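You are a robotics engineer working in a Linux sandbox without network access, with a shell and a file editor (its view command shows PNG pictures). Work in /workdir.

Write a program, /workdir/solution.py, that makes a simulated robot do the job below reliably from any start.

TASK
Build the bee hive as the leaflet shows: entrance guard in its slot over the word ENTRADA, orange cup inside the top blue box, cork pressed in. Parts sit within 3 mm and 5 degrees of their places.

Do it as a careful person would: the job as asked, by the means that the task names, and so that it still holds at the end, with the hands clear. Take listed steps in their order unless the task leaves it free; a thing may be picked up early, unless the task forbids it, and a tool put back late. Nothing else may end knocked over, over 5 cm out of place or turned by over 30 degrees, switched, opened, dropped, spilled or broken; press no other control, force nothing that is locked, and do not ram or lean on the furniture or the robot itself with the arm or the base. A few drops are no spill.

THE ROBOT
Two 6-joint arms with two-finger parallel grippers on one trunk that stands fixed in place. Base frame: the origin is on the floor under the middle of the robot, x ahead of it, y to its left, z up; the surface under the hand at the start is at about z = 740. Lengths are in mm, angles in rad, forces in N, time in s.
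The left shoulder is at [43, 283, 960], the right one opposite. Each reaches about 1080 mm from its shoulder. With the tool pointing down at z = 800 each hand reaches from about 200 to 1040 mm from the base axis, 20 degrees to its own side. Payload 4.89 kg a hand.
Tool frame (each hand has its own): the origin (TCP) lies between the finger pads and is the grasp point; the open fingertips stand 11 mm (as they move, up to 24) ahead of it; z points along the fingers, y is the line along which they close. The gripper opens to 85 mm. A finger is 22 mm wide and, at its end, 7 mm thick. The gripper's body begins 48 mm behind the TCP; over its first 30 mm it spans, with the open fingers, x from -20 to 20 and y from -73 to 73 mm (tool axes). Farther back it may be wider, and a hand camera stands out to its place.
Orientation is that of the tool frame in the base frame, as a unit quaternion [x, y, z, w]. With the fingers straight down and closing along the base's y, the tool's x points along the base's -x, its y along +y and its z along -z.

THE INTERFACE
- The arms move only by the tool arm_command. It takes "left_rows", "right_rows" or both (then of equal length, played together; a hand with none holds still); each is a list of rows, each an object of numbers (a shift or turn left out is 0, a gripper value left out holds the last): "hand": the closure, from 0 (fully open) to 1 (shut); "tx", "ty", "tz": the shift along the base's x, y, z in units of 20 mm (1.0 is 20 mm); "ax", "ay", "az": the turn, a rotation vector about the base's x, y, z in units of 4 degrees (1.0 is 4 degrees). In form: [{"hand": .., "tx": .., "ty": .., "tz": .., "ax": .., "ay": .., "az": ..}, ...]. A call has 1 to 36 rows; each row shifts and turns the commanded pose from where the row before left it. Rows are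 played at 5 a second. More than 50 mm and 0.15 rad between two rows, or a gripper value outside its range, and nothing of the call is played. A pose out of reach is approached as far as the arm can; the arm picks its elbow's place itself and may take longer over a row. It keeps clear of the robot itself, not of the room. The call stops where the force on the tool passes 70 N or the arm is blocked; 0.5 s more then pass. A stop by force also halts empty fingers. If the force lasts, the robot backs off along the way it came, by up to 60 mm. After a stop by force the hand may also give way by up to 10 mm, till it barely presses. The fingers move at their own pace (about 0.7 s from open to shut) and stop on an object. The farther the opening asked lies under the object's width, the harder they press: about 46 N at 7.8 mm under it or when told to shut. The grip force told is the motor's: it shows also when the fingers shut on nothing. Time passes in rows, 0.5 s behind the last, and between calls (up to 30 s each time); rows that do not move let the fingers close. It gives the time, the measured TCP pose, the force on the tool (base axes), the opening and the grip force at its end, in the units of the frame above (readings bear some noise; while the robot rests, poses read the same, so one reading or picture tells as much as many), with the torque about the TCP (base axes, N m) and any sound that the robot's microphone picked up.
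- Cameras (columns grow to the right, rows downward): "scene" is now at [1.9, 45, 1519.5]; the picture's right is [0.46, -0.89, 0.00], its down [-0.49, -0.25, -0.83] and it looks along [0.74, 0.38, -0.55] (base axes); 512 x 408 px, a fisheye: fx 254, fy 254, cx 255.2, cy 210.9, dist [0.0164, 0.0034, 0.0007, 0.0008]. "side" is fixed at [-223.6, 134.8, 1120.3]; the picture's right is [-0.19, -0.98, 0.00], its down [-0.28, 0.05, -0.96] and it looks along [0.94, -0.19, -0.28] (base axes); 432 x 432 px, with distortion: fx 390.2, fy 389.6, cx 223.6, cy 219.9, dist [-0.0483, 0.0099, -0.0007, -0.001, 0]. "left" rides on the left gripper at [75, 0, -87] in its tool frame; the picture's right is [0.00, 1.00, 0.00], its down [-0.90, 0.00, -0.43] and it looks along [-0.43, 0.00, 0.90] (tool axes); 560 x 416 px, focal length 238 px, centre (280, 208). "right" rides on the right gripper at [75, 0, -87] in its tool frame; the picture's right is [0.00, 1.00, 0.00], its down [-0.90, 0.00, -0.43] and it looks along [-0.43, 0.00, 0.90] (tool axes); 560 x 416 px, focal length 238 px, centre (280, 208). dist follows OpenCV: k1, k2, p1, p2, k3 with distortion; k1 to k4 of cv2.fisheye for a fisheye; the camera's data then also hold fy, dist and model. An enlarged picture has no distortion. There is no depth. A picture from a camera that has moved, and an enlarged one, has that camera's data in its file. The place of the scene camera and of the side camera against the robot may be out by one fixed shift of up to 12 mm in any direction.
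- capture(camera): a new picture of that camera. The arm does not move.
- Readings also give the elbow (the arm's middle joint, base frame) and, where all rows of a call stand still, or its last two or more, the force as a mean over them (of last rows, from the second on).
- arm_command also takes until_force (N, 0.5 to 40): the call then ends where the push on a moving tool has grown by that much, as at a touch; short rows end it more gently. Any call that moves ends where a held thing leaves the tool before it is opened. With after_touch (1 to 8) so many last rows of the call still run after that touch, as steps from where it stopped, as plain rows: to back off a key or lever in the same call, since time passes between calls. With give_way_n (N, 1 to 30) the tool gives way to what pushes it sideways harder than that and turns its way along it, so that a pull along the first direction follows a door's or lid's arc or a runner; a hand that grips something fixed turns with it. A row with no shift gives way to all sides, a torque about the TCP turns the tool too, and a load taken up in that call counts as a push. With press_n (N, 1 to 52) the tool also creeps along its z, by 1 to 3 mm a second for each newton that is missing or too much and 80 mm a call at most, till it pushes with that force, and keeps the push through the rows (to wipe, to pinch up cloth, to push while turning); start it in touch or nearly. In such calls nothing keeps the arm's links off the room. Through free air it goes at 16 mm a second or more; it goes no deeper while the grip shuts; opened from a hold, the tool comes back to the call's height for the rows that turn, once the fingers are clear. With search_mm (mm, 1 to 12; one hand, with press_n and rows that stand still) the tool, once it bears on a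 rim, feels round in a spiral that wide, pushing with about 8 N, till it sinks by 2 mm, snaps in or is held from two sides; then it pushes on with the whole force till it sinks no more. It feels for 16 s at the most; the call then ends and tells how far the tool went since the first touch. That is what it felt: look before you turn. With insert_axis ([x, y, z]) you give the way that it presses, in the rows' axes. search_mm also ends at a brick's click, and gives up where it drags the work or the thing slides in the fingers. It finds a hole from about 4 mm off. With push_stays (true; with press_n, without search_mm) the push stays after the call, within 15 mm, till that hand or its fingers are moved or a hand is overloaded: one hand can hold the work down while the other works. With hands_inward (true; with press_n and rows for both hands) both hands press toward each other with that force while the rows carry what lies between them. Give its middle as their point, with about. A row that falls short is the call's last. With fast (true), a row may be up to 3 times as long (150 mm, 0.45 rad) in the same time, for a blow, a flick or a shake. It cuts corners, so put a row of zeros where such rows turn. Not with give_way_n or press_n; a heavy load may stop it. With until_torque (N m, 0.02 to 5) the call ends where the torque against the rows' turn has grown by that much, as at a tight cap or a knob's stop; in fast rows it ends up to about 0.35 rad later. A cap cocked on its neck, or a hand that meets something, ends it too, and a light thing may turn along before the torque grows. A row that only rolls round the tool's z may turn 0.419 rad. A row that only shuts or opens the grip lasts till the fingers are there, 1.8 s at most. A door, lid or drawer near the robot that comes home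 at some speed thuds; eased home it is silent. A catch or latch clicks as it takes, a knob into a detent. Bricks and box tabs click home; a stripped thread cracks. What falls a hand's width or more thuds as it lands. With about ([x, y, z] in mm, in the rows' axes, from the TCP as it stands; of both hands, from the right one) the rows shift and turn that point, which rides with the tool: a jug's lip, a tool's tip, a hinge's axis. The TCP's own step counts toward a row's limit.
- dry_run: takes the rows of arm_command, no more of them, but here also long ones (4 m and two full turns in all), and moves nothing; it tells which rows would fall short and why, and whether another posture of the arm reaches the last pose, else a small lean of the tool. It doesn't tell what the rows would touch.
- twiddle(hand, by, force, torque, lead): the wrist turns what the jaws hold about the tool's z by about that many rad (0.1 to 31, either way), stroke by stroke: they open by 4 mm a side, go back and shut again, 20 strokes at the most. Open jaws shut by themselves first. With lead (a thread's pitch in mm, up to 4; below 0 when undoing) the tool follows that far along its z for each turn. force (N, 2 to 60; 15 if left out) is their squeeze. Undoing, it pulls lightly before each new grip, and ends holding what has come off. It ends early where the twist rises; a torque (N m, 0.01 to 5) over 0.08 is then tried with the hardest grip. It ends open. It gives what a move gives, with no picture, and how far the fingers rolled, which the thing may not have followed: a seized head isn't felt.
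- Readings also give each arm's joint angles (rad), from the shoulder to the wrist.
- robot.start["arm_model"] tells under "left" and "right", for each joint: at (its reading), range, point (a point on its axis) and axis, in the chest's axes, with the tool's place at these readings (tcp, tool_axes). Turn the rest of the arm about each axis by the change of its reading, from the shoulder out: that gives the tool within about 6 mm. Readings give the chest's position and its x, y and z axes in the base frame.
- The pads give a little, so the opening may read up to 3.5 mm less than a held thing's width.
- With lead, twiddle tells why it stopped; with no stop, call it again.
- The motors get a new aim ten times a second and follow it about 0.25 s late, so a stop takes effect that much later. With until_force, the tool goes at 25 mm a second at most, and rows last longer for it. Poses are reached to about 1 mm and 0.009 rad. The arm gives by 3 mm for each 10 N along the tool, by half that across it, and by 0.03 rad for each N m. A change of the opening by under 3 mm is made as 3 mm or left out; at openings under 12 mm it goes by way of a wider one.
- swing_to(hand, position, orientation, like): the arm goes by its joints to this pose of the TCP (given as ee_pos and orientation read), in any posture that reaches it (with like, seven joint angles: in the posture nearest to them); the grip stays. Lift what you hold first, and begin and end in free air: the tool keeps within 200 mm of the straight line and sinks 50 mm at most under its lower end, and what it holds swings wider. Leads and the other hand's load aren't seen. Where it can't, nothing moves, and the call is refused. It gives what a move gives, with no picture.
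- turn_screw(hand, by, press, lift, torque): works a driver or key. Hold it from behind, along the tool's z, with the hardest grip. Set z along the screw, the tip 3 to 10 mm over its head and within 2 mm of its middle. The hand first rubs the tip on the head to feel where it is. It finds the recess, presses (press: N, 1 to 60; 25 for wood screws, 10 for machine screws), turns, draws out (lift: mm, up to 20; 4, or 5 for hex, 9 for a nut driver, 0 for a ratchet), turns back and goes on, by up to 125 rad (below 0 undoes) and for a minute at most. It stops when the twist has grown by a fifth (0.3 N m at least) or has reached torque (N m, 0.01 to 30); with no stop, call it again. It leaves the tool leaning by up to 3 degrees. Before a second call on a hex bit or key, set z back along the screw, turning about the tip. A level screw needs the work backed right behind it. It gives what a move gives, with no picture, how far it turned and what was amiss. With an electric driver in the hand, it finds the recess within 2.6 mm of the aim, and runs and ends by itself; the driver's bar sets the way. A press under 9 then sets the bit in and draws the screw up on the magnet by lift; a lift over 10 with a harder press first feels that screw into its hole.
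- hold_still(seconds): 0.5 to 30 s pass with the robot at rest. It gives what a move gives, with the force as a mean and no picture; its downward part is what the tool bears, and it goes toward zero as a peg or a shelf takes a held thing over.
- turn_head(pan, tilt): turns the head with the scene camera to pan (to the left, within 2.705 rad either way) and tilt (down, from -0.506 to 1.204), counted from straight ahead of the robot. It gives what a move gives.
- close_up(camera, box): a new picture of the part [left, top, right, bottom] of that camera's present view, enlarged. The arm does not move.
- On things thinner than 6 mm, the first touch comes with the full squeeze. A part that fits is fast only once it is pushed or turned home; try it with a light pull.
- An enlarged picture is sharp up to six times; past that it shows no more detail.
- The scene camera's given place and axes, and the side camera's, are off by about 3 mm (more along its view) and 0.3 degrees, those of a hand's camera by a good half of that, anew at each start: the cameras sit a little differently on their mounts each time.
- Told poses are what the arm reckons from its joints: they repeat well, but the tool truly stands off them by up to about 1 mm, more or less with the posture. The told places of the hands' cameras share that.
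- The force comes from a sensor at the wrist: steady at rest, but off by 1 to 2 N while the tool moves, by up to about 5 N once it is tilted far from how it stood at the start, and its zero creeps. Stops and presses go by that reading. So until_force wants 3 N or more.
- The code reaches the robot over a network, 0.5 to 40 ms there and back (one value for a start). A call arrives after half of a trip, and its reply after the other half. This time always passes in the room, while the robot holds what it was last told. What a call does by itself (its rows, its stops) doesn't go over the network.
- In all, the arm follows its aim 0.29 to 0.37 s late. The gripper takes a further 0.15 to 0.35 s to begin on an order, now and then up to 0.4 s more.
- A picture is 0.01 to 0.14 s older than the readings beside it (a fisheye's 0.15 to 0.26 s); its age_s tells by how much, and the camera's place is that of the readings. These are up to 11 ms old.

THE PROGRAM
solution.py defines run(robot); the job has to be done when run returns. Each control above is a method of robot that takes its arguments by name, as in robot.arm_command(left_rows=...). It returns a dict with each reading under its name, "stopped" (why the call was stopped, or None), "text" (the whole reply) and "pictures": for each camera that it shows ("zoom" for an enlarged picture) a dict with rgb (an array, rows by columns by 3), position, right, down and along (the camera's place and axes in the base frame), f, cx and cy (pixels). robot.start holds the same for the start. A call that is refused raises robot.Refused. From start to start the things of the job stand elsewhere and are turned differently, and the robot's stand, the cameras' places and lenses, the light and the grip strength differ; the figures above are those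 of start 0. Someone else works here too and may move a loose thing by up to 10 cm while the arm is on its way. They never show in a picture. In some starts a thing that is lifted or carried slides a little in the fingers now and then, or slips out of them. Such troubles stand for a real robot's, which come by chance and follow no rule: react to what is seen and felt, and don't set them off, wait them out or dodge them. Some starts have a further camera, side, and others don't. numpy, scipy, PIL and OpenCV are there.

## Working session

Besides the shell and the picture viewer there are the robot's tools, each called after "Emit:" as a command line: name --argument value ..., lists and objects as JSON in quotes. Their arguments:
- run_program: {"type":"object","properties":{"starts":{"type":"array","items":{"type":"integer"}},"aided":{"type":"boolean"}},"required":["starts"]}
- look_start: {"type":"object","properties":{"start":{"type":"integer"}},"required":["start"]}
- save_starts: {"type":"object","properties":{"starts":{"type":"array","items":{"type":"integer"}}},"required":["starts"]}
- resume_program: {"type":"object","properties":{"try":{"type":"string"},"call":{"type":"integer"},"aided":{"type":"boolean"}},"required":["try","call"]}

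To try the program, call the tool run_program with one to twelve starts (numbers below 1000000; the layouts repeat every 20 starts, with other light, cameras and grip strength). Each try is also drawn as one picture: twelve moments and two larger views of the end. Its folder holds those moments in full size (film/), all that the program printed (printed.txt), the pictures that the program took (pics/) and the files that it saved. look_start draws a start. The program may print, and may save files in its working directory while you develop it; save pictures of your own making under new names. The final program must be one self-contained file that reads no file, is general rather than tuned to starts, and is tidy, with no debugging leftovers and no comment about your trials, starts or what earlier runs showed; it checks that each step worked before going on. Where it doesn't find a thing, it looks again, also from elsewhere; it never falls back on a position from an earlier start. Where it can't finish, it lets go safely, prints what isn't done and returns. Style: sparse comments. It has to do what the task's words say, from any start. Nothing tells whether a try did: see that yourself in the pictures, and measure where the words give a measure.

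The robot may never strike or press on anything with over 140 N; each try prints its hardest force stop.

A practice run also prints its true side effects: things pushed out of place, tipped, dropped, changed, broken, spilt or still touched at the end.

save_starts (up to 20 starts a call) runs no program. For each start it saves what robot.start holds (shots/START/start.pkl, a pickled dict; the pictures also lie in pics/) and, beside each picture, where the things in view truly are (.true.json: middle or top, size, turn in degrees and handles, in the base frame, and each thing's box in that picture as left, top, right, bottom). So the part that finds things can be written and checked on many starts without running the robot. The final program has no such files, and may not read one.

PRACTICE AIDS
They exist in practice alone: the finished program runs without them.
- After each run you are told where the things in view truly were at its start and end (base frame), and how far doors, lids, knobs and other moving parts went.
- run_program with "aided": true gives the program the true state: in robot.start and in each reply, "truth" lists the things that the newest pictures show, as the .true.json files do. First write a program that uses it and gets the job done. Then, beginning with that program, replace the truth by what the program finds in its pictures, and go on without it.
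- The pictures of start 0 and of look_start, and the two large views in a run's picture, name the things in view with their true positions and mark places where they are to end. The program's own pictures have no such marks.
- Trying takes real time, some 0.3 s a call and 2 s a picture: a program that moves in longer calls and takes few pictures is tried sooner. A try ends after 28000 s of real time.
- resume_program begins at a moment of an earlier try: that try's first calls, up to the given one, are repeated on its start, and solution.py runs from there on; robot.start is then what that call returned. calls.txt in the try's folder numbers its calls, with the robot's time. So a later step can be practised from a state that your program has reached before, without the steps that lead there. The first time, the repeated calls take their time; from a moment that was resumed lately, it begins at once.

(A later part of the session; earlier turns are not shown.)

```bash
cd /workdir; cat src/80_job.py
```

```text
# ---------------------------------------------------------------- the job

EASY, TRIES = 3.5, 8
HELD_SLACK = np.array([5, 0.6, 5, 1.5, 6, 1.5])
NUDGES = ((0, 0), (0, 0.9), (1.1, 0), (-1.1, 0), (0, -1.1), (0, 1.9), (1.6, 1.6), (-1.6, 1.6), (-1.6, -1.6), (1.6, -1.6))


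class Step:
    """A part, the thing that takes it, its place there, and how far over that place it is last measured."""

    def __init__(self, thing, parent, place, over, most_drop=0.0):
        self.thing, self.parent, self.place = thing, parent, frame(place)
        self.over, self.most_drop, self.tries, self.put_aside = over, most_drop, 0, False


def misfit(shape, pose, goal):
    """How far a part is from a place, in mm and in degrees, whichever of its twins is nearest."""
    distance = np.linalg.norm(carry(pose, shape.middle) - carry(goal, shape.middle))
    if shape.round:
        return distance, angle_between(pose[:3, 2], goal[:3, 2])
    return distance, min(difference(pose, goal @ twin)[1] for twin in shape.twins)


class Job:
    def __init__(self, robot):
        self.robot, self.readings = robot, dict(robot.start, snapped=False)
        self.hands = [Hand(robot, self.readings, name) for name in HANDS]
        self.mishaps = (Trouble, robot.Refused, ValueError, cv2.error)
        self.world, self.current, self.doubtful = World(), None, []
        self.base, self.axis_for, self.brown = self.world.one(BASE), {}, {}
        yellow, green, lid = (self.world.one(shape) for shape in (YELLOW, GREEN, LID))
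        blue, top_blue = self.world.all(BLUE)
        self.steps = [Step(yellow, self.base, (0, 0, 24), 13),
                      Step(self.world.one(GUARD), yellow, (0, -64.6, 12), 46, 18),
                      Step(green, yellow, (0, 0.6, 45), 14),
                      Step(blue, green, (0, 0, 45), 13),
                      Step(top_blue, blue, (0, 0, 35), 13),
                      Step(self.world.one(CUP), top_blue, (0, 0, 5), 13),
                      Step(lid, top_blue, (0, 0, 35), 13),
                      Step(self.world.one(CORK), lid, (0, 0, 13), 15)]

    # ------------------------------------------------------------ moving

    def planner(self, *without):
        return Planner(self.world, self.world.placed(*without) + self.doubtful)

    def travel(self, hand, goal, finder=Planner.route):
        for other in self.hands:
            if other is not hand and goal is not hand.park:
                self.park(other)
        legs = finder(self.planner(hand.load), hand, goal)
        if legs is None:
            raise Trouble("no free path")
        if not all(hand.follow(leg) for leg in legs):
            raise Trouble("stopped on the way")
        if difference(hand.pose, goal)[0] > 6:
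            raise Trouble("the hand fell short")

    def reach(self, hand, goal, opening):
        """Goes to a pose and an opening, with the fingers no wider than that on the way."""
        if opening < hand.opening:
            hand.set_opening(opening)
        self.travel(hand, goal)
        if opening > hand.opening + 1:
            hand.set_opening(opening)

    def bring(self, hand, goal):
        self.travel(hand, goal, Planner.delivery)

    def park(self, hand):
        if difference(hand.pose, hand.park)[0] > 10:
            self.travel(hand, hand.park)

    def visit(self, vantages):
        """Goes to the first of some vantages that a path leads to."""
        for hand, pose in vantages[:8]:
            if self.planner(hand.load).route(hand, pose) is not None:
                self.travel(hand, pose)
                return hand
        raise Trouble("no place to look from")

    # ------------------------------------------------------------ seeing

    def balanced(self, camera, view):
        if camera not in self.brown:
            self.brown[camera] = view.table_colour(self.world.centre)
        return view.balance(self.brown[camera])

    def look(self, hand, point=None, radius=None):
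        return self.balanced(hand.name, hand.look(point, radius))

    def head_views(self, pans, tilt):
        views = []
        for pan in pans:
            self.readings.update(self.robot.turn_head(pan=pan, tilt=tilt))
            picture = self.robot.close_up(camera="scene", box=[166, 121, 346, 301])["pictures"]["zoom"]
            correction = frame(camera_pose(picture)[:3, :3].T @ self.world.head_error)
            views.append(self.balanced("scene", View(picture, correction)))
        return views

    def survey(self, things):
        for hand in self.hands:
            self.park(hand)
        views = []
        for pans, tilt in (((0, 0.42, -0.42), 0.78), ((0.2, 0.75, -0.2, -0.75), 0.9)):
            views += self.head_views(pans, tilt)
            for thing in things:
                if thing.pose is None:
                    self.world.find(thing, views)
            if all(thing.pose is not None for thing in things):
                break
        return views

    def sightings(self, view, thing, span, guess=None):
        """Fits of a loose thing in a picture, round its place or round a guess, the best first."""
        shape, others, level = thing.shape, self.world.solids(thing), self.world.level
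        fits = [best_reading(view, refine(view, shape, pose, others, self.world.slack(shape, pose), reach), others)
                for pose, reach in ([(thing.pose, 12)] if guess is None else [(thing.pose, 4), (guess, 4)])]
        distance, angle = misfit(shape, fits[0].pose, thing.pose)
        fits[0].expected = not thing.lost and distance < 3 and angle < 8
        if guess is not None or not fits[0].certain:
            middle = carry(thing.pose if guess is None else guess, shape.middle)
            fits += search(view, shape, others, level, middle, span)
            if thing.fallen and not any(fit.certain for fit in fits):
                fits += search(view, shape, others, level, middle, span, fallen=True)
        for fit in fits if shape.small else ():
            fit.possible &= is_borne(shape, fit.pose, others, level, 8)
        fits.sort(key=lambda f: -f.merit)
        trace("spot", shape.name, fits[0], thing.pose, view=view)  #D
        return fits

    def accept(self, view, thing, fit):
        thing.front_seen = fit.rails > 5 or (thing.front_seen and difference(thing.pose, fit.pose)[1] < 30)
        slack = self.world.slack(thing.shape, fit.pose)
        thing.pose = refine(view, thing.shape, fit.pose, self.world.solids(thing), slack, 2).pose
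        if thing.shape.small:
            self.world.posts = [(shape, pose) for shape, pose in self.world.posts if difference(pose, thing.pose)[0] > 50]

    def examine(self, hand, thing, span):
        """Finds a thing in a wide picture; a small one is then told for certain in an enlarged one."""
        wide, tried = self.look(hand), []
        if thing.fallen:
            self.review(wide, thing)
        for fit in self.sightings(wide, thing, span):
            view, middle = wide, carry(fit.pose, thing.shape.middle)
            if thing.shape.small:
                if len(tried) > 2 or not wide.in_frame(middle) or any(np.linalg.norm(middle - spot) < 20 for spot in tried):
                    continue
                tried.append(middle)
                view = self.look(hand, middle, 65)
                fit = self.sightings(view, thing, 0, fit.pose)[0]
            if fit.sure:
                self.accept(view, thing, fit)
                thing.lost = False
                self.review(wide, thing)
                return True
        thing.lost = True
        return False

    def review(self, view, *without):
        """Keeps up with the other loose things that a picture shows."""
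        for thing in self.world.things:
            if thing.placed or thing.shape in (BASE, LEAFLET) or thing in without or thing.pose is None:
                continue
            in_sight = view.edges(thing.shape, thing.pose, self.world.solids(thing))[4]
            if in_sight > 0.8 and view.scale(thing.middle) > 0.65:
                fit = self.sightings(view, thing, 120)[0]
                moved_off = np.linalg.norm(carry(fit.pose, thing.shape.middle) - thing.middle) > 10
                if fit.certain and (moved_off or not thing.shape.small):
                    self.accept(view, thing, fit)
                    thing.lost = thing.shape.small

    def measure_fixed(self, hand, view, thing, reach):
        """Takes a better measure of a part of the hive; one that is plainly not there has to be set again."""
        slack = np.array([4, 4, 1.5, 0.15, 0.15, 3])
        fit = refine(view, thing.shape, thing.pose, self.world.solids(thing), slack, reach)
        trace("fixed", thing.shape.name, fit, thing.pose, view=view)  #D
        if fit.sure or fit.crisp:
            thing.pose, thing.seen_by = fit.pose, hand
        elif fit.in_sight > 0.45 and fit.edge < 0.55:
            thing.placed, thing.lost, thing.fallen = False, True, True
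            raise Trouble(f"the {thing.shape.name} is not where it was")

    def measure_parent(self, step, plan):
        """Measures what takes a part with the hand that will bring it, held much as it will be then."""
        hand, parent = plan.hand, step.parent
        turns = [plan.goal @ plan.grasp.pose @ turn(X, a) @ turn(Y, b)
                 for a, b in itertools.product((0, -18, 18), repeat=2)]
        self.visit(self.planner().vantages([hand], parent, self.world.placed(parent), turns, (0.6, 0.9)))
        self.measure_fixed(hand, self.look(hand, parent.middle, 115), parent, 8)

    def measure_base(self, hand, yaw, distance, first):
        """Fits the base in a picture taken with the hand so turned and so far off; gives both."""
        placed = self.world.placed(self.base)
        others, ahead = Solids(placed), heading(self.base.middle - hand.arm.root)
        turns = [turn(Z, ahead + yaw + more) @ turn(Y, -tilt) @ turn(X, side) @ DOWN
                 for more in (0, -15, 15) for tilt, side in ((0, 0), (15, 0), (0, 15), (0, -15))]
        self.visit(self.planner().vantages([hand], self.base, placed, turns, (distance,)))
        view = self.look(hand) if first else self.look(hand, self.base.middle, 125)
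        fit = Fit(view, BASE, upright(self.base.pose), others)
        if first:
            fit = match_near(view, BASE, np.r_[self.base.pose[:2, 3], self.world.level], others, 40, rise=3) or fit
        fit = refine(view, BASE, fit.pose, others, np.array([5, 5, 5, 0.05, 0.05, 2]), 6)
        trace("calibrate", hand.name, fit, self.base.pose, view=view)  #D
        return view, fit

    def calibrate(self, hand):
        """Finds how a hand's camera sits on its mount, from several views of the base."""
        seen = []
        for yaw, distance in ((0, 1.8), (0, 0.8), (-75, 0.8), (75, 0.8)):
            with contextlib.suppress(Trouble):
                view, fit = self.measure_base(hand, yaw, distance, not seen)
                if fit.sure:
                    seen.append((view.pose, inverse(view.pose) @ fit.pose))
                    self.world.move_base(fit.pose)
        if not seen:
            return

        def unpack(v):
            return frame(v[:3], spin(v[3:6])), frame(v[6:9]) @ turn(Z, v[9])

        def residuals(v):
            correction, base = unpack(v)
            errors = [inverse(base) @ camera @ correction @ found for camera, found in seen]
            return np.concatenate([np.r_[e[:3, 3] / 0.35, turn_vector(e[:3, :3]) / (0.01, 0.01, 0.003)] for e in errors]
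                                  + [v[:3] / (1.5, 1.5, 2.5), v[3:6] / 0.003, [(v[8] - self.world.level) / 0.5]])

        guess = np.r_[np.zeros(6), self.base.pose[:3, 3], heading(self.base.pose[:3, 0])]
        answer = least_squares(residuals, guess)
        hand.correction, base = unpack(answer.x)
        trace("camera", hand.name, answer.x[:3], np.degrees(answer.x[3:6]), answer.x[6:], "cost", answer.cost)  #D
        self.world.move_base(base)
        self.base.seen_by, self.axis_for[hand] = hand, base[:3, 3]

    def seek(self, thing):
        """Looks for a thing that is not where it was thought to be, and keeps clear of that place meanwhile."""
        last = thing.pose
        self.doubtful = [] if last is None else [(thing.shape, last)]
        try:
            thing.lost = not self.look_for(thing)
        finally:
            self.doubtful = []
            if thing.lost:
                thing.pose = last
        if thing.lost:
            raise Trouble("it is nowhere to be seen")

    def look_for(self, thing):
        """Looks nearby, then from the head, then all over the table."""
        if thing.pose is not None and self.look_round(thing, 3):
            return True
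        thing.not_at, thing.lost = [], True
        for _ in range(3):
            thing.pose = None
            self.survey([thing])
            if thing.pose is not None:
                thing.not_at.append(thing.pose[:3, 3])
                if self.look_round(thing, 2):
                    return True
            thing.fallen = True
        for across, along in itertools.product((0, 230, -230, 430, -430), (-110, 110)):
            thing.pose = frame(carry(self.base.pose, (across, along, 0)))
            if self.look_round(thing, 1):
                return True
        return False

    def look_round(self, thing, count):
        distance = 210 / (60 + 0.8 * thing.shape.radius)
        vantages = self.planner(thing).vantages(self.hands, thing, self.world.placed(thing), distances=(distance,))
        for _ in range(count):
            try:
                hand = self.visit(vantages)
            except Trouble:
                return False
            if self.examine(hand, thing, 200) and (thing.front_seen or thing.shape is not YELLOW):
                return True
            vantages = [(h, pose) for h, pose in vantages if angle_between(pose[:3, 0], hand.pose[:3, 0]) > 70]
        return False

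    def measure_held(self, hand):
        """Measures how the load sits in the fingers; gives the picture."""
        thing, shape = hand.load, hand.load.shape
        if not hand.grips(hand.width):
            raise Trouble("it has left the fingers")
        view = self.look(hand, carry(hand.pose @ hand.hold, shape.middle), max(60, 1.2 * shape.radius))
        others, axes = self.world.solids(thing), view.tool[:3, :3]
        fit = refine(view, shape, thing.pose, others, HELD_SLACK, 4, axes)
        if not fit.crisp:
            pivot = frame(Z * (fingertip(hand.width) - 7))
            starts = [view.tool @ frame((x, 0, z)) @ pivot @ turn(Y, angle) @ inverse(pivot) @ hand.hold
                      for x in (-6, 0, 6) for z in (0, 6) for angle in (-30, -15, 0, 15, 30)]
            fits = [refine(view, shape, start, others, HELD_SLACK, 7, axes) for start in starts]
            fit = max([fit] + fits, key=lambda f: f.evidence + 3 * (f is fit))
        trace("held", shape.name, fit, thing.pose, view=view, axes=axes)  #D
        if fit.edge < 0.6:
            raise Trouble("it cannot be made out in the fingers")
< truncated lines 299-432 >
...shift = found
        trace("drag", thing.shape.name, hand.name, lean(pose), shift)  #D
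        over = self.planner(thing).over(thing.shape, thing.pose, pose, 0)
        self.reach(hand, over, 0)
        if hand.follow([shifted(pose, 8 * Z)], 4, until_force=5):
            self.lower(hand, shifted(pose, -3 * Z), 3)
        hand.follow([hand.pose] * 4 + [shifted(hand.pose, shift)], 3, press_n=8, insert_axis=[0, 0, -1])
        trace("dragged", hand.pose[:3, 3] - pose[:3, 3], hand.force)  #D
        hand.rise(over[2, 3] - hand.pose[2, 3], 6)
        thing.pose, thing.fallen = shifted(thing.pose, shift), True
        self.reach(hand, hand.park, 60)

    def take(self, hand, thing, grasp, way, trusting):
        """From over a part: feels down, checks that it is still there, grips and lifts it."""
        expected = thing.pose
        if hand.follow(way[:1], 10) and hand.follow(way[1:], 4, until_force=5):
            view = self.look(hand, thing.middle, max(45, 1.2 * thing.shape.radius))
            fit = refine(view, thing.shape, thing.pose, self.world.solids(thing), self.world.slack(thing.shape, thing.pose), 4)
            trace("between", thing.shape.name, fit, thing.pose, view=view)  #D
            confirmed = (fit.good or fit.crisp) and misfit(thing.shape, fit.pose, expected)[0] < 5
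            if confirmed or trusting:
                thing.pose = fit.pose if confirmed else expected
                hand.set_opening(grasp.squeeze)
                trace("grip", hand.opening, hand.readings[hand.name + "_grip_force"], hand.force)  #D
                if hand.grips(grasp.width):
                    hand.load, hand.width = thing, grasp.width
                    hand.hold = inverse(view.tool) @ thing.pose
                    hand.hold[1, 3] -= (hand.hold @ grasp.pose)[1, 3]
                    thing.placed = thing.fallen = False
                    if thing.shape is CORK:
                        self.readings["snapped"] = False
                    if not hand.rise(20, 5):
                        raise Trouble("it did not come up")
                    self.measure_held(hand)
                    return True
                hand.set_opening(grasp.opening)
        hand.follow([pose for pose in way[-2::-1] if pose[2, 3] > hand.pose[2, 3]], 12)
        return False

    def lower(self, hand, seat, force=6.0):
        """Feels down towards a pose; gives how high over it the hand was stopped."""
        hand.follow([shifted(seat, -4 * Z)], 1.3, until_force=force)
        trace("lower", hand.pose[:3, 3] - seat[:3, 3], hand.force, hand.readings[hand.name + "_wrist_torque"])  #D
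        return hand.pose[2, 3] - seat[2, 3]

    def release(self, hand, opening, pose):
        thing, planner = hand.load, self.planner(hand.load)
        hand.let_go(opening)
        thing.pose = pose
        hand.follow(planner.way_out(hand, thing.shape, pose, hand.pose, opening)
                    or [planner.over(thing.shape, pose, hand.pose, opening)], 8)

    def put_down(self, hand, goal, opening):
        self.travel(hand, shifted(goal, (LOOSE_HEIGHT + 10) * Z) @ inverse(hand.hold))
        self.review(self.look(hand), hand.load)
        self.measure_held(hand)
        seat = goal @ inverse(hand.hold)
        if not hand.follow([shifted(seat, 7 * Z)], 4, until_force=4) or self.lower(hand, seat, 3) > 5:
            hand.rise(LOOSE_HEIGHT)
            raise Trouble("something is in the way on the table")
        self.release(hand, opening, goal)

    def insert(self, hand, step, plan):
        """Carries the load over its place, measures both, and feels it in."""
        thing = step.thing
        twin = inverse(self.goal(step)) @ plan.goal
        twin = min(thing.shape.twins, key=lambda t: difference(t, twin)[1])

        def seat(nudge=(0, 0)):
            return self.goal(step) @ frame((*nudge, 0)) @ twin @ inverse(hand.hold)

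        rim = step.parent.shape.height - step.place[2, 3]
        self.bring(hand, shifted(seat(), max(step.over + 16, rim + 12) * Z))
        for nudge in NUDGES:
            for _ in range(4):
                if not hand.follow([shifted(seat(nudge), step.over * Z)], 3, until_force=8):
                    hand.rise(8, 3)
                hold = hand.hold
                view = self.measure_held(hand)
                if thing.shape.small:
                    self.measure_fixed(hand, view, step.parent, 2)
                distance, angle = misfit(thing.shape, hand.hold, hold)
                if distance < 1 and angle < 1.5:
                    break
            if thing.shape is GUARD:
                seated = self.slide_guard(hand, step, seat(nudge), plan.grasp)
            else:
                hand.follow([shifted(seat(nudge), (step.over - 2) * Z)], 2)
                height = self.lower(hand, seat(nudge))
                seated = self.push_cork_in(hand, seat(nudge), height) if thing.shape is CORK else height < 2.0
            if seated:
                if thing.shape not in (GUARD, CORK):
                    self.centre(hand, step)
                self.release(hand, plan.grasp.opening, self.goal(step) @ twin)
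                return
            hand.follow([shifted(hand.pose, (seat()[2, 3] + step.over - hand.pose[2, 3]) * Z)], 3)
        raise Trouble("it does not go in")

    def centre(self, hand, step):
        """Uses the play of a seated part to bring it towards the hive's axis."""
        place = self.goal(step)[:3, 3]
        aim = place + np.clip(self.axis_for.get(hand, place) - place, -1.0, 1.0)
        for _ in range(3):
            miss = (aim - (hand.pose @ hand.hold)[:3, 3]) * [1, 1, 0]
            trace("centre", miss, aim - place, hand.force)  #D
            if np.linalg.norm(miss) < 0.35:
                break
            hand.follow([shifted(hand.pose, miss)])

    def slide_guard(self, hand, step, seat, grasp):
        """Brings the guard's lower edge to the wall and slides it down the wall into the rails."""
        goal = self.goal(step)
        tipped = goal @ turn(X, 2) @ inverse(goal) @ seat
        strain, drop = self.planner(step.thing).release(hand, tipped, grasp, step.most_drop + 2)
        if strain == np.inf:
            raise Trouble("the fingers hold it too low")
        way = [shifted(tipped, goal[:3, :3] @ (0, y, z)) for y, z in ((-2, step.over - 2), (-2, 31), (0.8, 29.5), (0.8, drop))]
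        if hand.follow(way[:3], 2, until_force=6):
            hand.follow(way[3:], 1.3, until_force=5)
        trace("guard", drop, hand.pose[:3, 3] - way[3][:3, 3], hand.force)  #D
        return hand.pose[2, 3] - seat[2, 3] < min(drop + 3, 21)

    def push_cork_in(self, hand, seat, height):
        if height > 9.3:
            return False
        hand.command([{"tz": 0.0}] * 12, press_n=25, insert_axis=[0, 0, -1])
        trace("cork", hand.pose[:3, 3] - seat[:3, 3], hand.force, "heard" in hand.readings["text"])  #D
        return hand.pose[2, 3] - seat[2, 3] < 7

    def press(self, step):
        """Pushes a part home from above with the shut fingertips."""
        thing = step.thing
        forces = (20, 36, 46, 52) if thing.shape is CORK else (12,)
        top, planner = carry(thing.pose, thing.shape.height * Z), self.planner(thing)
        poses = [(hand, frame(top) @ turn(Z, yaw) @ turn(Y, -tilt) @ DOWN @ frame(-Z * fingertip(0)))
                 for hand in self.hands for yaw in range(0, 360, 15) for tilt in (0, 6, 12)]
        hand, pose = min(poses, key=lambda p: planner.strain(p[0], shifted(p[1], 4 * Z), 0) + lean(p[1]) / 6
                         + difference(p[0].pose, p[1])[0] / 300 + difference(p[0].pose, p[1])[1] / 200)
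        self.reach(hand, shifted(pose, 28 * Z), 0)
        hand.follow([shifted(pose, 8 * Z)], 4, until_force=6)
        self.lower(hand, pose, 4)
        for push in forces:
            if not self.readings["snapped"]:
                hand.command([{"tz": 0.0}] * 10, press_n=push, push_stays=True)
        hand.command([{"tz": 0.0}] * 8, press_n=4)
        trace("press", hand.pose[:3, 3] - pose[:3, 3], hand.force, "heard" in hand.readings["text"])  #D
        hand.follow([shifted(pose, 35 * Z)], 5)
        hand.set_opening(60)
        return hand

    def check(self, hand, step):
        """Looks whether a part sits in its place, and again from other sides if it seems not to."""
        thing, shape, small = step.thing, step.thing.shape, step.thing.shape.small
        others, expected, thing.lost = self.world.solids(thing), thing.pose, True
        slack = np.array([1.2, 1.2, 4, 2, 2, 3] if small else [3, 3, 4, 2, 2, 3])
        vantages = self.planner().vantages([hand], thing, self.world.placed(thing), distances=(0.9, 1.3))
        for count in range(3):
            if count or hand.preview(hand.pose).edges(shape, expected, others)[4] < 0.6:
                self.visit(vantages)
            view = self.look(hand, thing.middle, max(70, 1.3 * shape.radius))
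            fit = refine(view, shape, expected, others, slack, 6)
            if small:
                self.measure_fixed(hand, view, step.parent, 4)
            trace("check", shape.name, fit, self.goal(step), view=view, axes=self.goal(step)[:3, :3])  #D
            if fit.sure or fit.crisp:
                thing.pose, thing.seen_by, thing.lost = fit.pose, hand, False
                distance, angle = misfit(shape, fit.pose, self.goal(step))
                thing.placed = distance < 2.3 and angle < (4 if small else 1.5)
            if thing.placed:
                thing.pose = upright(fit.pose)
                break
            vantages = [(h, pose) for h, pose in vantages if angle_between(pose[:3, 0], hand.pose[:3, 0]) > 40]
        thing.fallen = not thing.placed
        if thing.placed and shape is CORK and not self.readings["snapped"]:
            thing.placed = False
            raise Trouble("it has not snapped home")

    # ------------------------------------------------------------ the whole

    def is_seated(self, step):
        """Whether a part is down in its place, though perhaps not quite home."""
        thing = step.thing
        if thing.pose is None or thing.lost or not (step.parent.placed or step.parent is self.base):
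            return False
        off = carry(inverse(self.goal(step)), thing.middle) - thing.shape.middle
        angle = misfit(thing.shape, thing.pose, self.goal(step))[1]
        if thing.shape in (GUARD, CORK):
            return math.hypot(*off[:2]) < 5 and off[2] < (20 if thing.shape is GUARD else 8) and angle < 12
        return np.linalg.norm(off) < 2.3 and angle < (4 if thing.shape.small else 1.5)

    def move_part(self, step):
        """Takes a step's part and sets it in its place, or on a better spot of the table."""
        thing = step.thing
        if thing.pose is None or thing.lost:
            self.seek(thing)
        if self.is_seated(step) and (thing.shape is not GUARD or step.tries % 3):
            hand = self.press(step) if thing.shape in (GUARD, CORK) else step.parent.seen_by
        else:
            plan = self.pick(step)
            if plan is None:
                return
            if plan.later is not None:
                self.put_down(plan.hand, plan.goal, plan.grasp.opening)
                return
            self.insert(plan.hand, step, plan)
            hand = self.press(step) if thing.shape is CORK and not self.readings["snapped"] else plan.hand
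        self.check(hand, step)

    def recover(self):
        """Frees the hands after trouble."""
        for hand in self.hands:
            thing = hand.load
            if thing and hand.grips(hand.width):
                try:
                    self.lay_aside(hand)
                except self.mishaps:
                    hand.follow([shifted(hand.pose, Z * (self.world.level - hand.pose[2, 3]))], 4, until_force=4)
            if hand.load:
                pose = hand.pose @ hand.hold
                fall = self.world.solids(thing).sink(carry(pose, thing.shape.points), self.world.level).min()
                self.release(hand, hand.width + 15, shifted(pose, -fall * Z))
                thing.lost = thing.fallen = True

    def lay_aside(self, hand):
        thing, opening = hand.load, hand.width + 15
        planner = self.planner(thing)
        goals = [frame(spot) @ turn(Z, yaw) @ rest @ twin for spot in self.free_spots(thing, hand)
                 for yaw in range(0, 360, 30) for rest in thing.shape.rests for twin in thing.shape.twins]
        strains = [planner.strain(hand, goal @ inverse(hand.hold), opening) for goal in goals]
        if min(strains, default=np.inf) == np.inf:
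            raise Trouble("no place to lay it")
        self.put_down(hand, goals[np.argmin(strains)], opening)

    def attempt(self, step):
        try:
            self.move_part(step)
        except self.mishaps as trouble:
            print(f"{step.thing.shape.name}: {trouble}")
            trace("TROUBLE", step.thing.shape.name, trouble)  #D
            self.recover()

    def prepare(self):
        """Finds everything from the head, and makes sure of the base with the hand cameras."""
        for hand in self.hands:
            hand.follow([hand.park])
        while self.base.seen_by is None:
            self.base.pose = None
            views = self.survey(self.world.things)
            if self.base.pose is None or len(self.base.not_at) == 3:
                raise Trouble("the base is nowhere to be seen")
            self.base.not_at.append(self.base.pose[:3, 3])
            self.world.map_table(views)
            for hand in self.hands:
                self.calibrate(hand)
        for thing in self.world.things:
            thing.lost = thing.shape.small

    def look_ahead(self):
        """Fetches small parts out of corners that the growing hive would shut off."""
        for step in self.steps[self.steps.index(self.current) + 1:]:
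            thing = step.thing
            if thing.shape.small and not thing.placed and thing.vetted is not thing.pose:
                self.attempt(step)
                thing.vetted = thing.pose

    def build(self):
        self.prepare()
        while self.to_do():
            step = self.current = self.to_do()[0]
            if step.tries == TRIES:
                raise Trouble(f"the {step.thing.shape.name} could not be put in its place")
            step.tries += 1
            self.look_ahead()
            self.attempt(step)
            if step.thing.placed:
                print(f"{step.thing.shape.name}: in its place")

    def to_do(self):
        return [step for step in self.steps if not step.thing.placed]

    def withdraw(self):
        self.recover()
        for hand in self.hands:
            try:
                self.park(hand)
            except self.mishaps:
                hand.rise(60)


def run(robot):
    job = Job(robot)
    try:
        job.build()
    except job.mishaps as trouble:
        print("Stopped:", trouble)
    finally:
        job.withdraw()
    if job.to_do():
        print("Not done:", ", ".join(step.thing.shape.name for step in job.to_do()))
```

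```bash
cd /workdir; cat dev/build.sh; dev/build.sh final; wc -l solution.py; grep -n -E "trace|#D|debug|pickle|open\(" solution.py | head; awk 'length>125' solution.py | wc -l; python -m pyflakes solution.py 2>&1 | head; cat src/00_head.py src/10_shapes.py
```

```text
#!/bin/bash
# build.sh [final | 'python dict of practice drops']: concatenates src into solution.py; "final" strips the trace lines
cd /workdir
if [ "$1" = final ]; then cat src/[0-8]*.py | grep -v '#D$' > solution.py; else cat src/[0-9]*.py > solution.py; [ -n "$1" ] && echo "_DROPS.update($1)" >> solution.py; fi
python3 -m py_compile solution.py && wc -l solution.py
2217 solution.py
2217 solution.py
74:    cosine = (np.trace(a[:3, :3].T @ b[:3, :3]) - 1) / 2
7
python3.13: No module named pyflakes
"""Builds the bee hive of the leaflet.

Parts are located by fitting edge models to camera pictures. A small planner picks a
hand, a grasp and a path that keep clear of everything seen. Every part is measured
again in the hand before it is set down, and once more in its place afterwards.
"""
import collections
import contextlib
import functools
import itertools
import math

import cv2
import numpy as np
from scipy.optimize import least_squares
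from scipy.spatial.transform import Rotation

X, Y, Z = np.eye(3)
HANDS = ("left", "right")


# ---------------------------------------------------------------- rigid motions

def frame(position=(0, 0, 0), rotation=None):
    pose = np.eye(4)
    pose[:3, 3] = position
    if rotation is not None:
        pose[:3, :3] = rotation
    return pose


def spin(vector):
    return cv2.Rodrigues(np.asarray(vector, float))[0]


def turn(axis, degrees):
    return frame(rotation=spin(axis * math.radians(degrees)))


def turn_vector(rotation):
    return Rotation.from_matrix(rotation).as_rotvec()


def inverse(pose):
    return frame(-pose[:3, :3].T @ pose[:3, 3], pose[:3, :3].T)


def carry(pose, points):
    return np.asarray(points, float) @ pose[:3, :3].T + pose[:3, 3]


def shifted(pose, shift):
    return frame(pose[:3, 3] + shift, pose[:3, :3])


def unit(vector):
    return vector / np.maximum(np.linalg.norm(vector, axis=-1, keepdims=True), 1e-9)


def heading(vector):
    return math.degrees(math.atan2(vector[1], vector[0]))


def upright(pose):
    return frame(pose[:3, 3]) @ turn(Z, heading(pose[:3, 0]))


def angle_between(a, b):
    return math.degrees(math.acos(np.clip(unit(a) @ unit(b), -1, 1)))


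def difference(a, b):
    """Distance in mm and angle in degrees between two poses."""
    cosine = (np.trace(a[:3, :3].T @ b[:3, :3]) - 1) / 2
    return float(np.linalg.norm(a[:3, 3] - b[:3, 3])), math.degrees(math.acos(np.clip(cosine, -1, 1)))


def between(a, b, share):
    rotation = spin(turn_vector(b[:3, :3] @ a[:3, :3].T) * share) @ a[:3, :3]
    return frame(a[:3, 3] + share * (b[:3, 3] - a[:3, 3]), rotation)


# ---------------------------------------------------------------- part models
# A part's frame lies at the middle of its underside, z up, its front towards -y.

OUTER, INNER, SPIGOT = 62.0, 45.0, 7.0
LEVEL = np.eye(4)
Solid = collections.namedtuple("Solid", "axes half is_round bore")


class Shape:
    """Edges to see a thing by, solids to hide and to collide, and its ways of resting."""

    def __init__(self, name, spacing, height):
        self.name, self.spacing, self.height = name, spacing, height
        self.points, self.tangents, self.tags = np.zeros((0, 3)), np.zeros((0, 3)), np.zeros(0, "U6")
        self.solids, self.skin = [], np.zeros((0, 3))
        self.rests, self.tumbles = [LEVEL], []
        self.twins = [LEVEL]
        self.lookalikes, self.near_likes = [LEVEL], []
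        self.round = False

    def add(self, points, tangents, tag):
        self.points = np.vstack([self.points, points])
        self.tangents = np.vstack([self.tangents, np.broadcast_to(tangents, np.shape(points))])
        self.tags = np.append(self.tags, [tag] * len(points))

    def line(self, a, b, tag="edge", spacing=None):
        a, b = np.array(a, float), np.array(b, float)
        count = max(1, round(np.linalg.norm(b - a) / (spacing or self.spacing)) - 1)
        self.add(np.linspace(a, b, count + 2)[1:-1], unit(b - a), tag)

    def loop(self, corners, tag="edge", spacing=None):
        for a, b in zip(corners, corners[1:] + corners[:1]):
            self.line(a, b, tag, spacing)

    def rectangle(self, xs, ys, z, tag="edge"):
        self.loop([(xs[0], ys[0], z), (xs[1], ys[0], z), (xs[1], ys[1], z), (xs[0], ys[1], z)], tag)

    def posts(self, xs, ys, zs, tag="edge"):
        for x, y in itertools.product(xs, ys):
            self.line((x, y, zs[0]), (x, y, zs[1]), tag)

    def ring(self, radius, z, tag="edge", axes=LEVEL, count=32):
        a = np.arange(count) * 2 * np.pi / count
        self.add(carry(axes, np.c_[radius * np.cos(a), radius * np.sin(a), np.full(count, z)]),
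                 np.c_[-np.sin(a), np.cos(a), np.zeros(count)] @ axes[:3, :3].T, tag)

    def block(self, xs, ys, zs, axes=LEVEL, bore=0.0):
        ends = np.array([xs, ys, zs], float)
        self.solids.append(Solid(axes @ frame(ends.mean(1)), np.abs(ends[:, 1] - ends[:, 0]) / 2, False, bore))

    def drum(self, radius, zs, axes=LEVEL):
        half = np.array([radius, radius, (zs[1] - zs[0]) / 2])
        self.solids.append(Solid(axes @ frame(Z * sum(zs) / 2), half, True, 0.0))

    def paint(self, xs, ys, zs, axes=LEVEL):
        self.skin = np.vstack([self.skin, carry(axes, list(itertools.product(xs, ys, zs)))])

    def paint_round(self, radius, zs, count=12):
        for a in np.arange(count) * 2 * np.pi / count:
            self.paint([radius * math.cos(a)], [radius * math.sin(a)], zs)

    @property
    def middle(self):
        return Z * self.height / 2

    def radius(self):
        return float(np.linalg.norm(self.points - self.middle, axis=1).max())

    @property
    def small(self):
        return self.radius < 40

    def rolls(self, pose):
        return self.round and abs(pose[2, 2]) < 0.7

    def lowest(self, pose):
        corners = np.array(list(itertools.product((-1, 1), repeat=3)))
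        blocks = [carry(solid.axes, corners * solid.half) for solid in self.solids if not solid.is_round]
        return carry(pose, np.vstack([self.points, *blocks]))[:, 2].min()

    def outline(self, eye):
        """Edge points, their tangents and tags, with the sides of round solids as seen from eye."""
        points, tangents = [self.points], [self.tangents]
        for axes, half, is_round, _ in self.solids:
            if is_round:
                e = carry(inverse(axes), eye)
                spread = math.acos(min(1, half[0] / max(math.hypot(e[0], e[1]), 1e-6)))
                for a in math.atan2(e[1], e[0]) + np.array([-spread, spread]):
                    foot = np.array([half[0] * math.cos(a), half[0] * math.sin(a), 0])
                    points.append(carry(axes, foot + np.outer(np.linspace(-0.7, 0.7, 5), half[2] * Z)))
                    tangents.append(np.tile(axes[:3, 2], (5, 1)))
        points = np.vstack(points)
        return points, np.vstack(tangents), np.append(self.tags, ["edge"] * (len(points) - len(self.tags)))


def add_walls(shape, foot):
    top, outer, inner = shape.height, (-OUTER, OUTER), (-INNER, INNER)
    shape.rectangle(outer, outer, top)
    shape.rectangle(inner, inner, top)
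    shape.posts(outer, outer, (foot, top))
    for side in (-1, 1):
        shape.block(outer, (side * INNER, side * OUTER), (foot, top))
        shape.block((side * INNER, side * OUTER), outer, (foot, top))
    for quarter in range(4):
        shape.paint(np.linspace(-53, 35, 6), [53.5], [top], turn(Z, 90 * quarter))


def base_shape():
    shape = Shape("base", 8, 31)
    add_walls(shape, 22)
    shape.rectangle((-44.8, 44.8), (-44.8, 44.8), 22)
    shape.loop([(-61.6, -62, 22), (-61.6, -96.8, 22), (61.6, -96.8, 22), (61.6, -62, 22)])
    shape.rectangle((-61.8, 61.8), (-97, 61.8), 0, "weak")
    shape.posts((-61.8, 61.8), (-97,), (0, 22))
    shape.block((-61.6, 61.6), (-96.8, 61.6), (0, 22))
    shape.paint(np.linspace(-52, 52, 5), [-70], [22])
    shape.paint([-52, 52], [-88], [22])
    shape.lookalikes = [turn(Z, 90 * k) for k in range(4)]
    return shape


def box_shape(name, height, floor, hole):
    shape = Shape(name, 8, height)
    add_walls(shape, SPIGOT)
    shape.rectangle((-OUTER, OUTER), (-OUTER, OUTER), SPIGOT, "weak")
    shape.rectangle((-44.6, 44.6), (-44.6, 44.6), floor, "weak")
    shape.rectangle((-43, 43), (-43, 43), 0, "weak")
    shape.ring(hole, floor, count=20)
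    shape.block((-44, 44), (-44, 44), (0, floor), bore=hole)
    for x, y in itertools.product((-1, 1), (-1, 1)):
        shape.line((x * INNER, y * INNER, height), (x * OUTER, y * INNER, height), "seam", 3)
    for quarter in range(4):
        shape.paint(np.linspace(-45, 45, 3), [OUTER], [15, height - 8], turn(Z, 90 * quarter))
        shape.paint(np.linspace(-53, 35, 4), [53.5], [SPIGOT], turn(Z, 90 * quarter))
    shape.twins = [LEVEL, turn(Z, 180)]
    shape.lookalikes = [LEVEL, turn(Z, 90)]
    return with_tumbles(shape, 90)


def resting(shape, rotation):
    """The pose in which a shape, so turned, lies on z = 0 with its middle over the origin."""
    pose = rotation @ frame(-shape.middle)
    return shifted(pose, -Z * shape.lowest(pose))


def with_tumbles(shape, period):
    """Adds the ways in which a fallen part may lean; its looks repeat after period degrees."""
    for tilt in range(0, 181, 15):
        count = max(1, round(period / 15 * math.sin(math.radians(tilt))))
        shape.tumbles += [resting(shape, turn(X, tilt) @ turn(Z, period * k / count)) for k in range(count)]
    return shape


def yellow_shape():
    shape = box_shape("yellow box", 52, 9, 32)
    wall, back, front, top = -OUTER, -OUTER - 5.2, -OUTER - 8, 37
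    for k in (-1, 1):
        shape.loop([(k * 25, wall, top), (k * 25, front, top), (k * 14, front, top), (k * 14, back, top),
                    (k * 21, back, top), (k * 21, wall, top)], "rail", 2.5)
        shape.line((k * 25, front, 9), (k * 25, front, top), "rail", 4)
        shape.line((k * 14, front, 12), (k * 14, front, top), "rail", 4)
        shape.block((k * 25, k * 21), (front, wall), (9, top))
        shape.block((k * 25, k * 14), (front, back), (9, top))
    shape.line((-25, front, 9), (25, front, 9), "rail", 5)
    shape.ring(4.9, 0, "rail", frame((0, wall, 29)) @ turn(X, 90), 8)
    shape.block((-25, 25), (front, wall), (9, 12))
    shape.twins = [LEVEL]
    shape.lookalikes = [turn(Z, 90 * k) for k in range(4)]
    return shape


def blue_shape():
    shape = box_shape("blue box", 42, 12, 19)
    for k in (-1, 1):
        shape.rectangle((k * 28, k * 36), (-28, 28), 12)
    return shape


def lid_shape():
    shape = Shape("lid", 8, 40)
    plate = (-63.7, 63.7)
    shape.rectangle(plate, plate, 23)
    shape.rectangle(plate, plate, 7.6, "weak")
    shape.block(plate, plate, (7.6, 23), bore=7.9)
    shape.block((-44, 44), (-44, 44), (0, 7.6), bore=7.9)
    shape.ring(7.9, 23, count=28)
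    for k in (-1, 1):
        cleat = (k * 36.4, k * 51.5), (-53.3, 53.3)
        shape.rectangle(*cleat, 39.9)
        shape.rectangle(*cleat, 23, "weak")
        shape.block(*cleat, (23, 39.9))
        shape.paint([k * 44], np.linspace(-44, 44, 5), [39.9])
        shape.paint([k * 20], np.linspace(-50, 50, 5), [23])
        shape.paint([k * 55], np.linspace(-50, 50, 5), [7.6])
        shape.paint([k * 63.7], np.linspace(-50, 50, 3), [15])
        shape.paint(np.linspace(-50, 50, 3), [k * 63.7], [15])
    shape.rectangle((-44, 44), (-44, 44), 0.5, "weak")
    shape.twins = [LEVEL, turn(Z, 180)]
    return with_tumbles(shape, 180)


def round_rests(shape, radius):
    shape.round = True
    shape.rests = [LEVEL, frame(Z * radius) @ turn(X, 90) @ frame(-shape.middle),
                   frame(Z * shape.height) @ turn(X, 180)]
    shape.twins = [turn(Z, 15 * k) for k in range(24)]
    with_tumbles(shape, 1)


def cup_shape():
    shape = Shape("cup", 3, 26)
    shape.ring(18, 26)
    shape.ring(14.9, 26)
    shape.ring(18, 0.3, "weak")
    shape.drum(18, (0.3, 26))
    shape.paint_round(16.5, [26])
    shape.paint_round(18, [7, 19])
    shape.paint_round(10, [0.3], 6)
    round_rests(shape, 18)
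    shape.near_likes = [frame(shape.middle) @ turn(X, 180) @ frame(-shape.middle)]
    return shape


def cork_shape():
    shape = Shape("cork", 3, 28)
    shape.ring(11.1, 27.9, "weak")
    shape.ring(11.95, 26.8)
    shape.ring(11.95, 9.7, "weak")
    shape.ring(7.7, 0.8, "weak", count=20)
    shape.drum(11.95, (9.7, 26.8))
    shape.drum(11.1, (20, 27.9))
    shape.drum(7.7, (0.8, 9.7))
    shape.paint_round(7, [27.9], 8)
    shape.paint_round(12, [17], 10)
    shape.paint_round(4, [0.8], 4)
    round_rests(shape, 12)
    return shape


def guard_shape():
    shape = Shape("guard", 3, 44)
    for y in (-2, 2):
        shape.loop([(-20, y, 44), (20, y, 44), (20, y, 2.4), (17.6, y, 0), (-17.6, y, 0), (-20, y, 2.4)])
        shape.paint([-14, -5, 5, 14], [y], [6, 17, 28, 38])
    for k in (-1, 1):
        for y in (-2, 2):
            shape.line((k * 20, y, 2.4), (k * 17.6, y, 0), spacing=0.9)
        shape.line((k * 20, -2, 44), (k * 20, 2, 44), spacing=1.3)
    shape.paint([-14, -5, 5, 14], [0], [44])
    shape.block((-20, 20), (-2, 2), (2.4, 44))
    shape.block((-17.6, 17.6), (-2, 2), (0, 44))
    spout = frame((0, -2, 18)) @ turn(X, 90)
    shape.ring(5.5, 16, axes=spout, count=16)
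    shape.drum(5.5, (0, 16), spout)
    shape.near_likes = [frame(shape.middle) @ turn(Z, flip) @ turn(Y, 90 * k) @ frame(-shape.middle)
                        for flip in (0, 180) for k in range(4)]
    # It leans on its spout and one edge of the plate, or lies on its back.
    tilts = [turn(X, 38), turn(X, -90), turn(X, 128), turn(X, 42.2) @ turn(Y, 90), turn(X, 42.2) @ turn(Y, -90)]
    shape.rests = [resting(shape, tilt) for tilt in tilts]
    shape.tumbles = shape.rests + [resting(shape, turn(X, tilt) @ turn(Y, 90 * k)) for tilt in (-55, -25, 5) for k in range(4)]
    return shape


def block_shape():
    shape = Shape("parts block", 7, 17)
    shape.rectangle((-35, 35), (-55, 55), 17)
    shape.rectangle((-35, 35), (-55, 55), 0, "weak")
    shape.rectangle((-21, 21), (26, 30), 17)
    shape.ring(8.6, 17, axes=frame((0, -28, 0)), count=12)
    shape.block((-35, 35), (-55, 55), (0, 17))
    shape.paint([-25, 0, 25], [-46, -8, 12, 44], [17])
    shape.lookalikes = [LEVEL, turn(Z, 180)]
    return shape


def leaflet_shape():
    shape = Shape("leaflet", 16, 265)
    board = frame((0, -96, 0)) @ turn(X, -27.5)
    shape.loop([tuple(carry(board, c)) for c in ((-210, 0, 0), (210, 0, 0), (210, 0, 297), (-210, 0, 297))])
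    shape.block((-210, 210), (0, 3), (0, 297), board)
    shape.block((-210, 210), (-93, 96), (0, 1.5))
    return shape


BASE, YELLOW, BLUE, LID = base_shape(), yellow_shape(), blue_shape(), lid_shape()
GREEN = box_shape("green box", 52, 9, 24)
CUP, CORK, GUARD = cup_shape(), cork_shape(), guard_shape()
BLOCK, LEAFLET = block_shape(), leaflet_shape()
POST = Shape("unknown thing", 1, 170)
POST.drum(26, (0, 170))


class Solids:
    """The solids of several placed shapes, for tests of sight and of distance."""

    def __init__(self, placed):
        self.placed = placed
        solids = [solid for shape, _ in placed for solid in shape.solids]
        poses = np.reshape([pose @ solid.axes for shape, pose in placed for solid in shape.solids], (-1, 4, 4))
        self.centre, self.axes = poses[:, :3, 3].copy(), poses[:, :3, :3].copy()
        self.half = np.reshape([solid.half for solid in solids], (-1, 3))
        self.is_round = np.array([solid.is_round for solid in solids], bool)
        self.bore = np.array([solid.bore for solid in solids])

    def cast(self, points, rays, grow):
        """How far along each ray, as a share of it, the first solid begins; 1 where there is none."""
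        start = (points - self.centre[:, None]) @ self.axes
        ray = rays @ self.axes
        ray[np.abs(ray) < 1e-9] = 1e-9
        half = self.half[:, None] + grow
        a, b = (-half - start) / ray, (half - start) / ray
        near, far = np.minimum(a, b).max(2), np.maximum(a, b).min(2)
        if self.is_round.any():
            p, d = start[self.is_round, :, :2], ray[self.is_round, :, :2]
            dd, pd = (d * d).sum(2), (p * d).sum(2)
            chord = np.sqrt(np.maximum(pd * pd - dd * ((p * p).sum(2) - half[self.is_round, :, 0] ** 2), 0))
            near[self.is_round] = np.maximum(near[self.is_round], (-pd - chord) / dd)
            far[self.is_round] = np.minimum(far[self.is_round], (-pd + chord) / dd)
        hit = (near < far) & (far > 0)
        i, j = np.nonzero(hit & (self.bore > 0)[:, None])
        ends = [start[i, j, :2] + np.maximum(share[i, j, None], 0) * ray[i, j, :2] for share in (near, far)]
        hit[i, j] = np.linalg.norm(ends, axis=2).max(0) > self.bore[i] - grow
        return np.where(hit, near, 1).min(0, initial=1)

    def hide(self, points, eye, grow=-0.15):
        return self.cast(points, eye - points, grow) < 1

    def sink(self, points, level):
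        """How far points can sink till they meet a solid or the level."""
        depth = points[:, 2] - level
        return depth * self.cast(points, np.outer(depth, (1e-4, 1e-4, -1)), 0)

    def gaps(self, spheres, limit=60.0):
        """How far each sphere (x, y, z, radius) is from the nearest solid, up to limit."""
        points, radii = spheres[:, :3], spheres[:, 3]
        reach = np.linalg.norm(self.half, axis=1)[:, None] + radii + limit
        squared = (self.centre ** 2).sum(1)[:, None] + (points ** 2).sum(1) - 2 * self.centre @ points.T
        solid, sphere = np.nonzero(squared < reach ** 2)
        local = np.einsum("ni,nij->nj", points[sphere] - self.centre[solid], self.axes[solid])
        out = np.abs(local) - self.half[solid]
        is_round, bore, off_axis = self.is_round[solid], self.bore[solid], np.hypot(local[:, 0], local[:, 1])
        out[is_round, 0] = (off_axis - self.half[solid, 0])[is_round]
        out[is_round, 1] = -1e3
        out[:, 0] = np.maximum(out[:, 0], np.where(bore > 0, bore - off_axis, -1e3))
        distance = np.linalg.norm(np.maximum(out, 0), axis=1) + np.minimum(out.max(1), 0)
        gaps = np.full(len(spheres), float(limit))
        np.minimum.at(gaps, sphere, distance - radii[sphere])
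        return gaps

    def room_for(self, shape, pose):
        """How near a shape comes to these solids; below zero where it would be inside them."""
        cores = [np.r_[solid.axes[:3, 3], solid.half.min()] for solid in shape.solids if not solid.bore]
        return self.gaps(moved(pose, np.vstack([balls(shape.points, 0), cores]))).min()


def balls(points, radius):
    points = np.reshape(np.array(list(points), float), (-1, 3))
    return np.c_[points, np.full(len(points), float(radius))]


def moved(pose, spheres):
    return np.c_[carry(pose, spheres[:, :3]), spheres[:, 3]]
```

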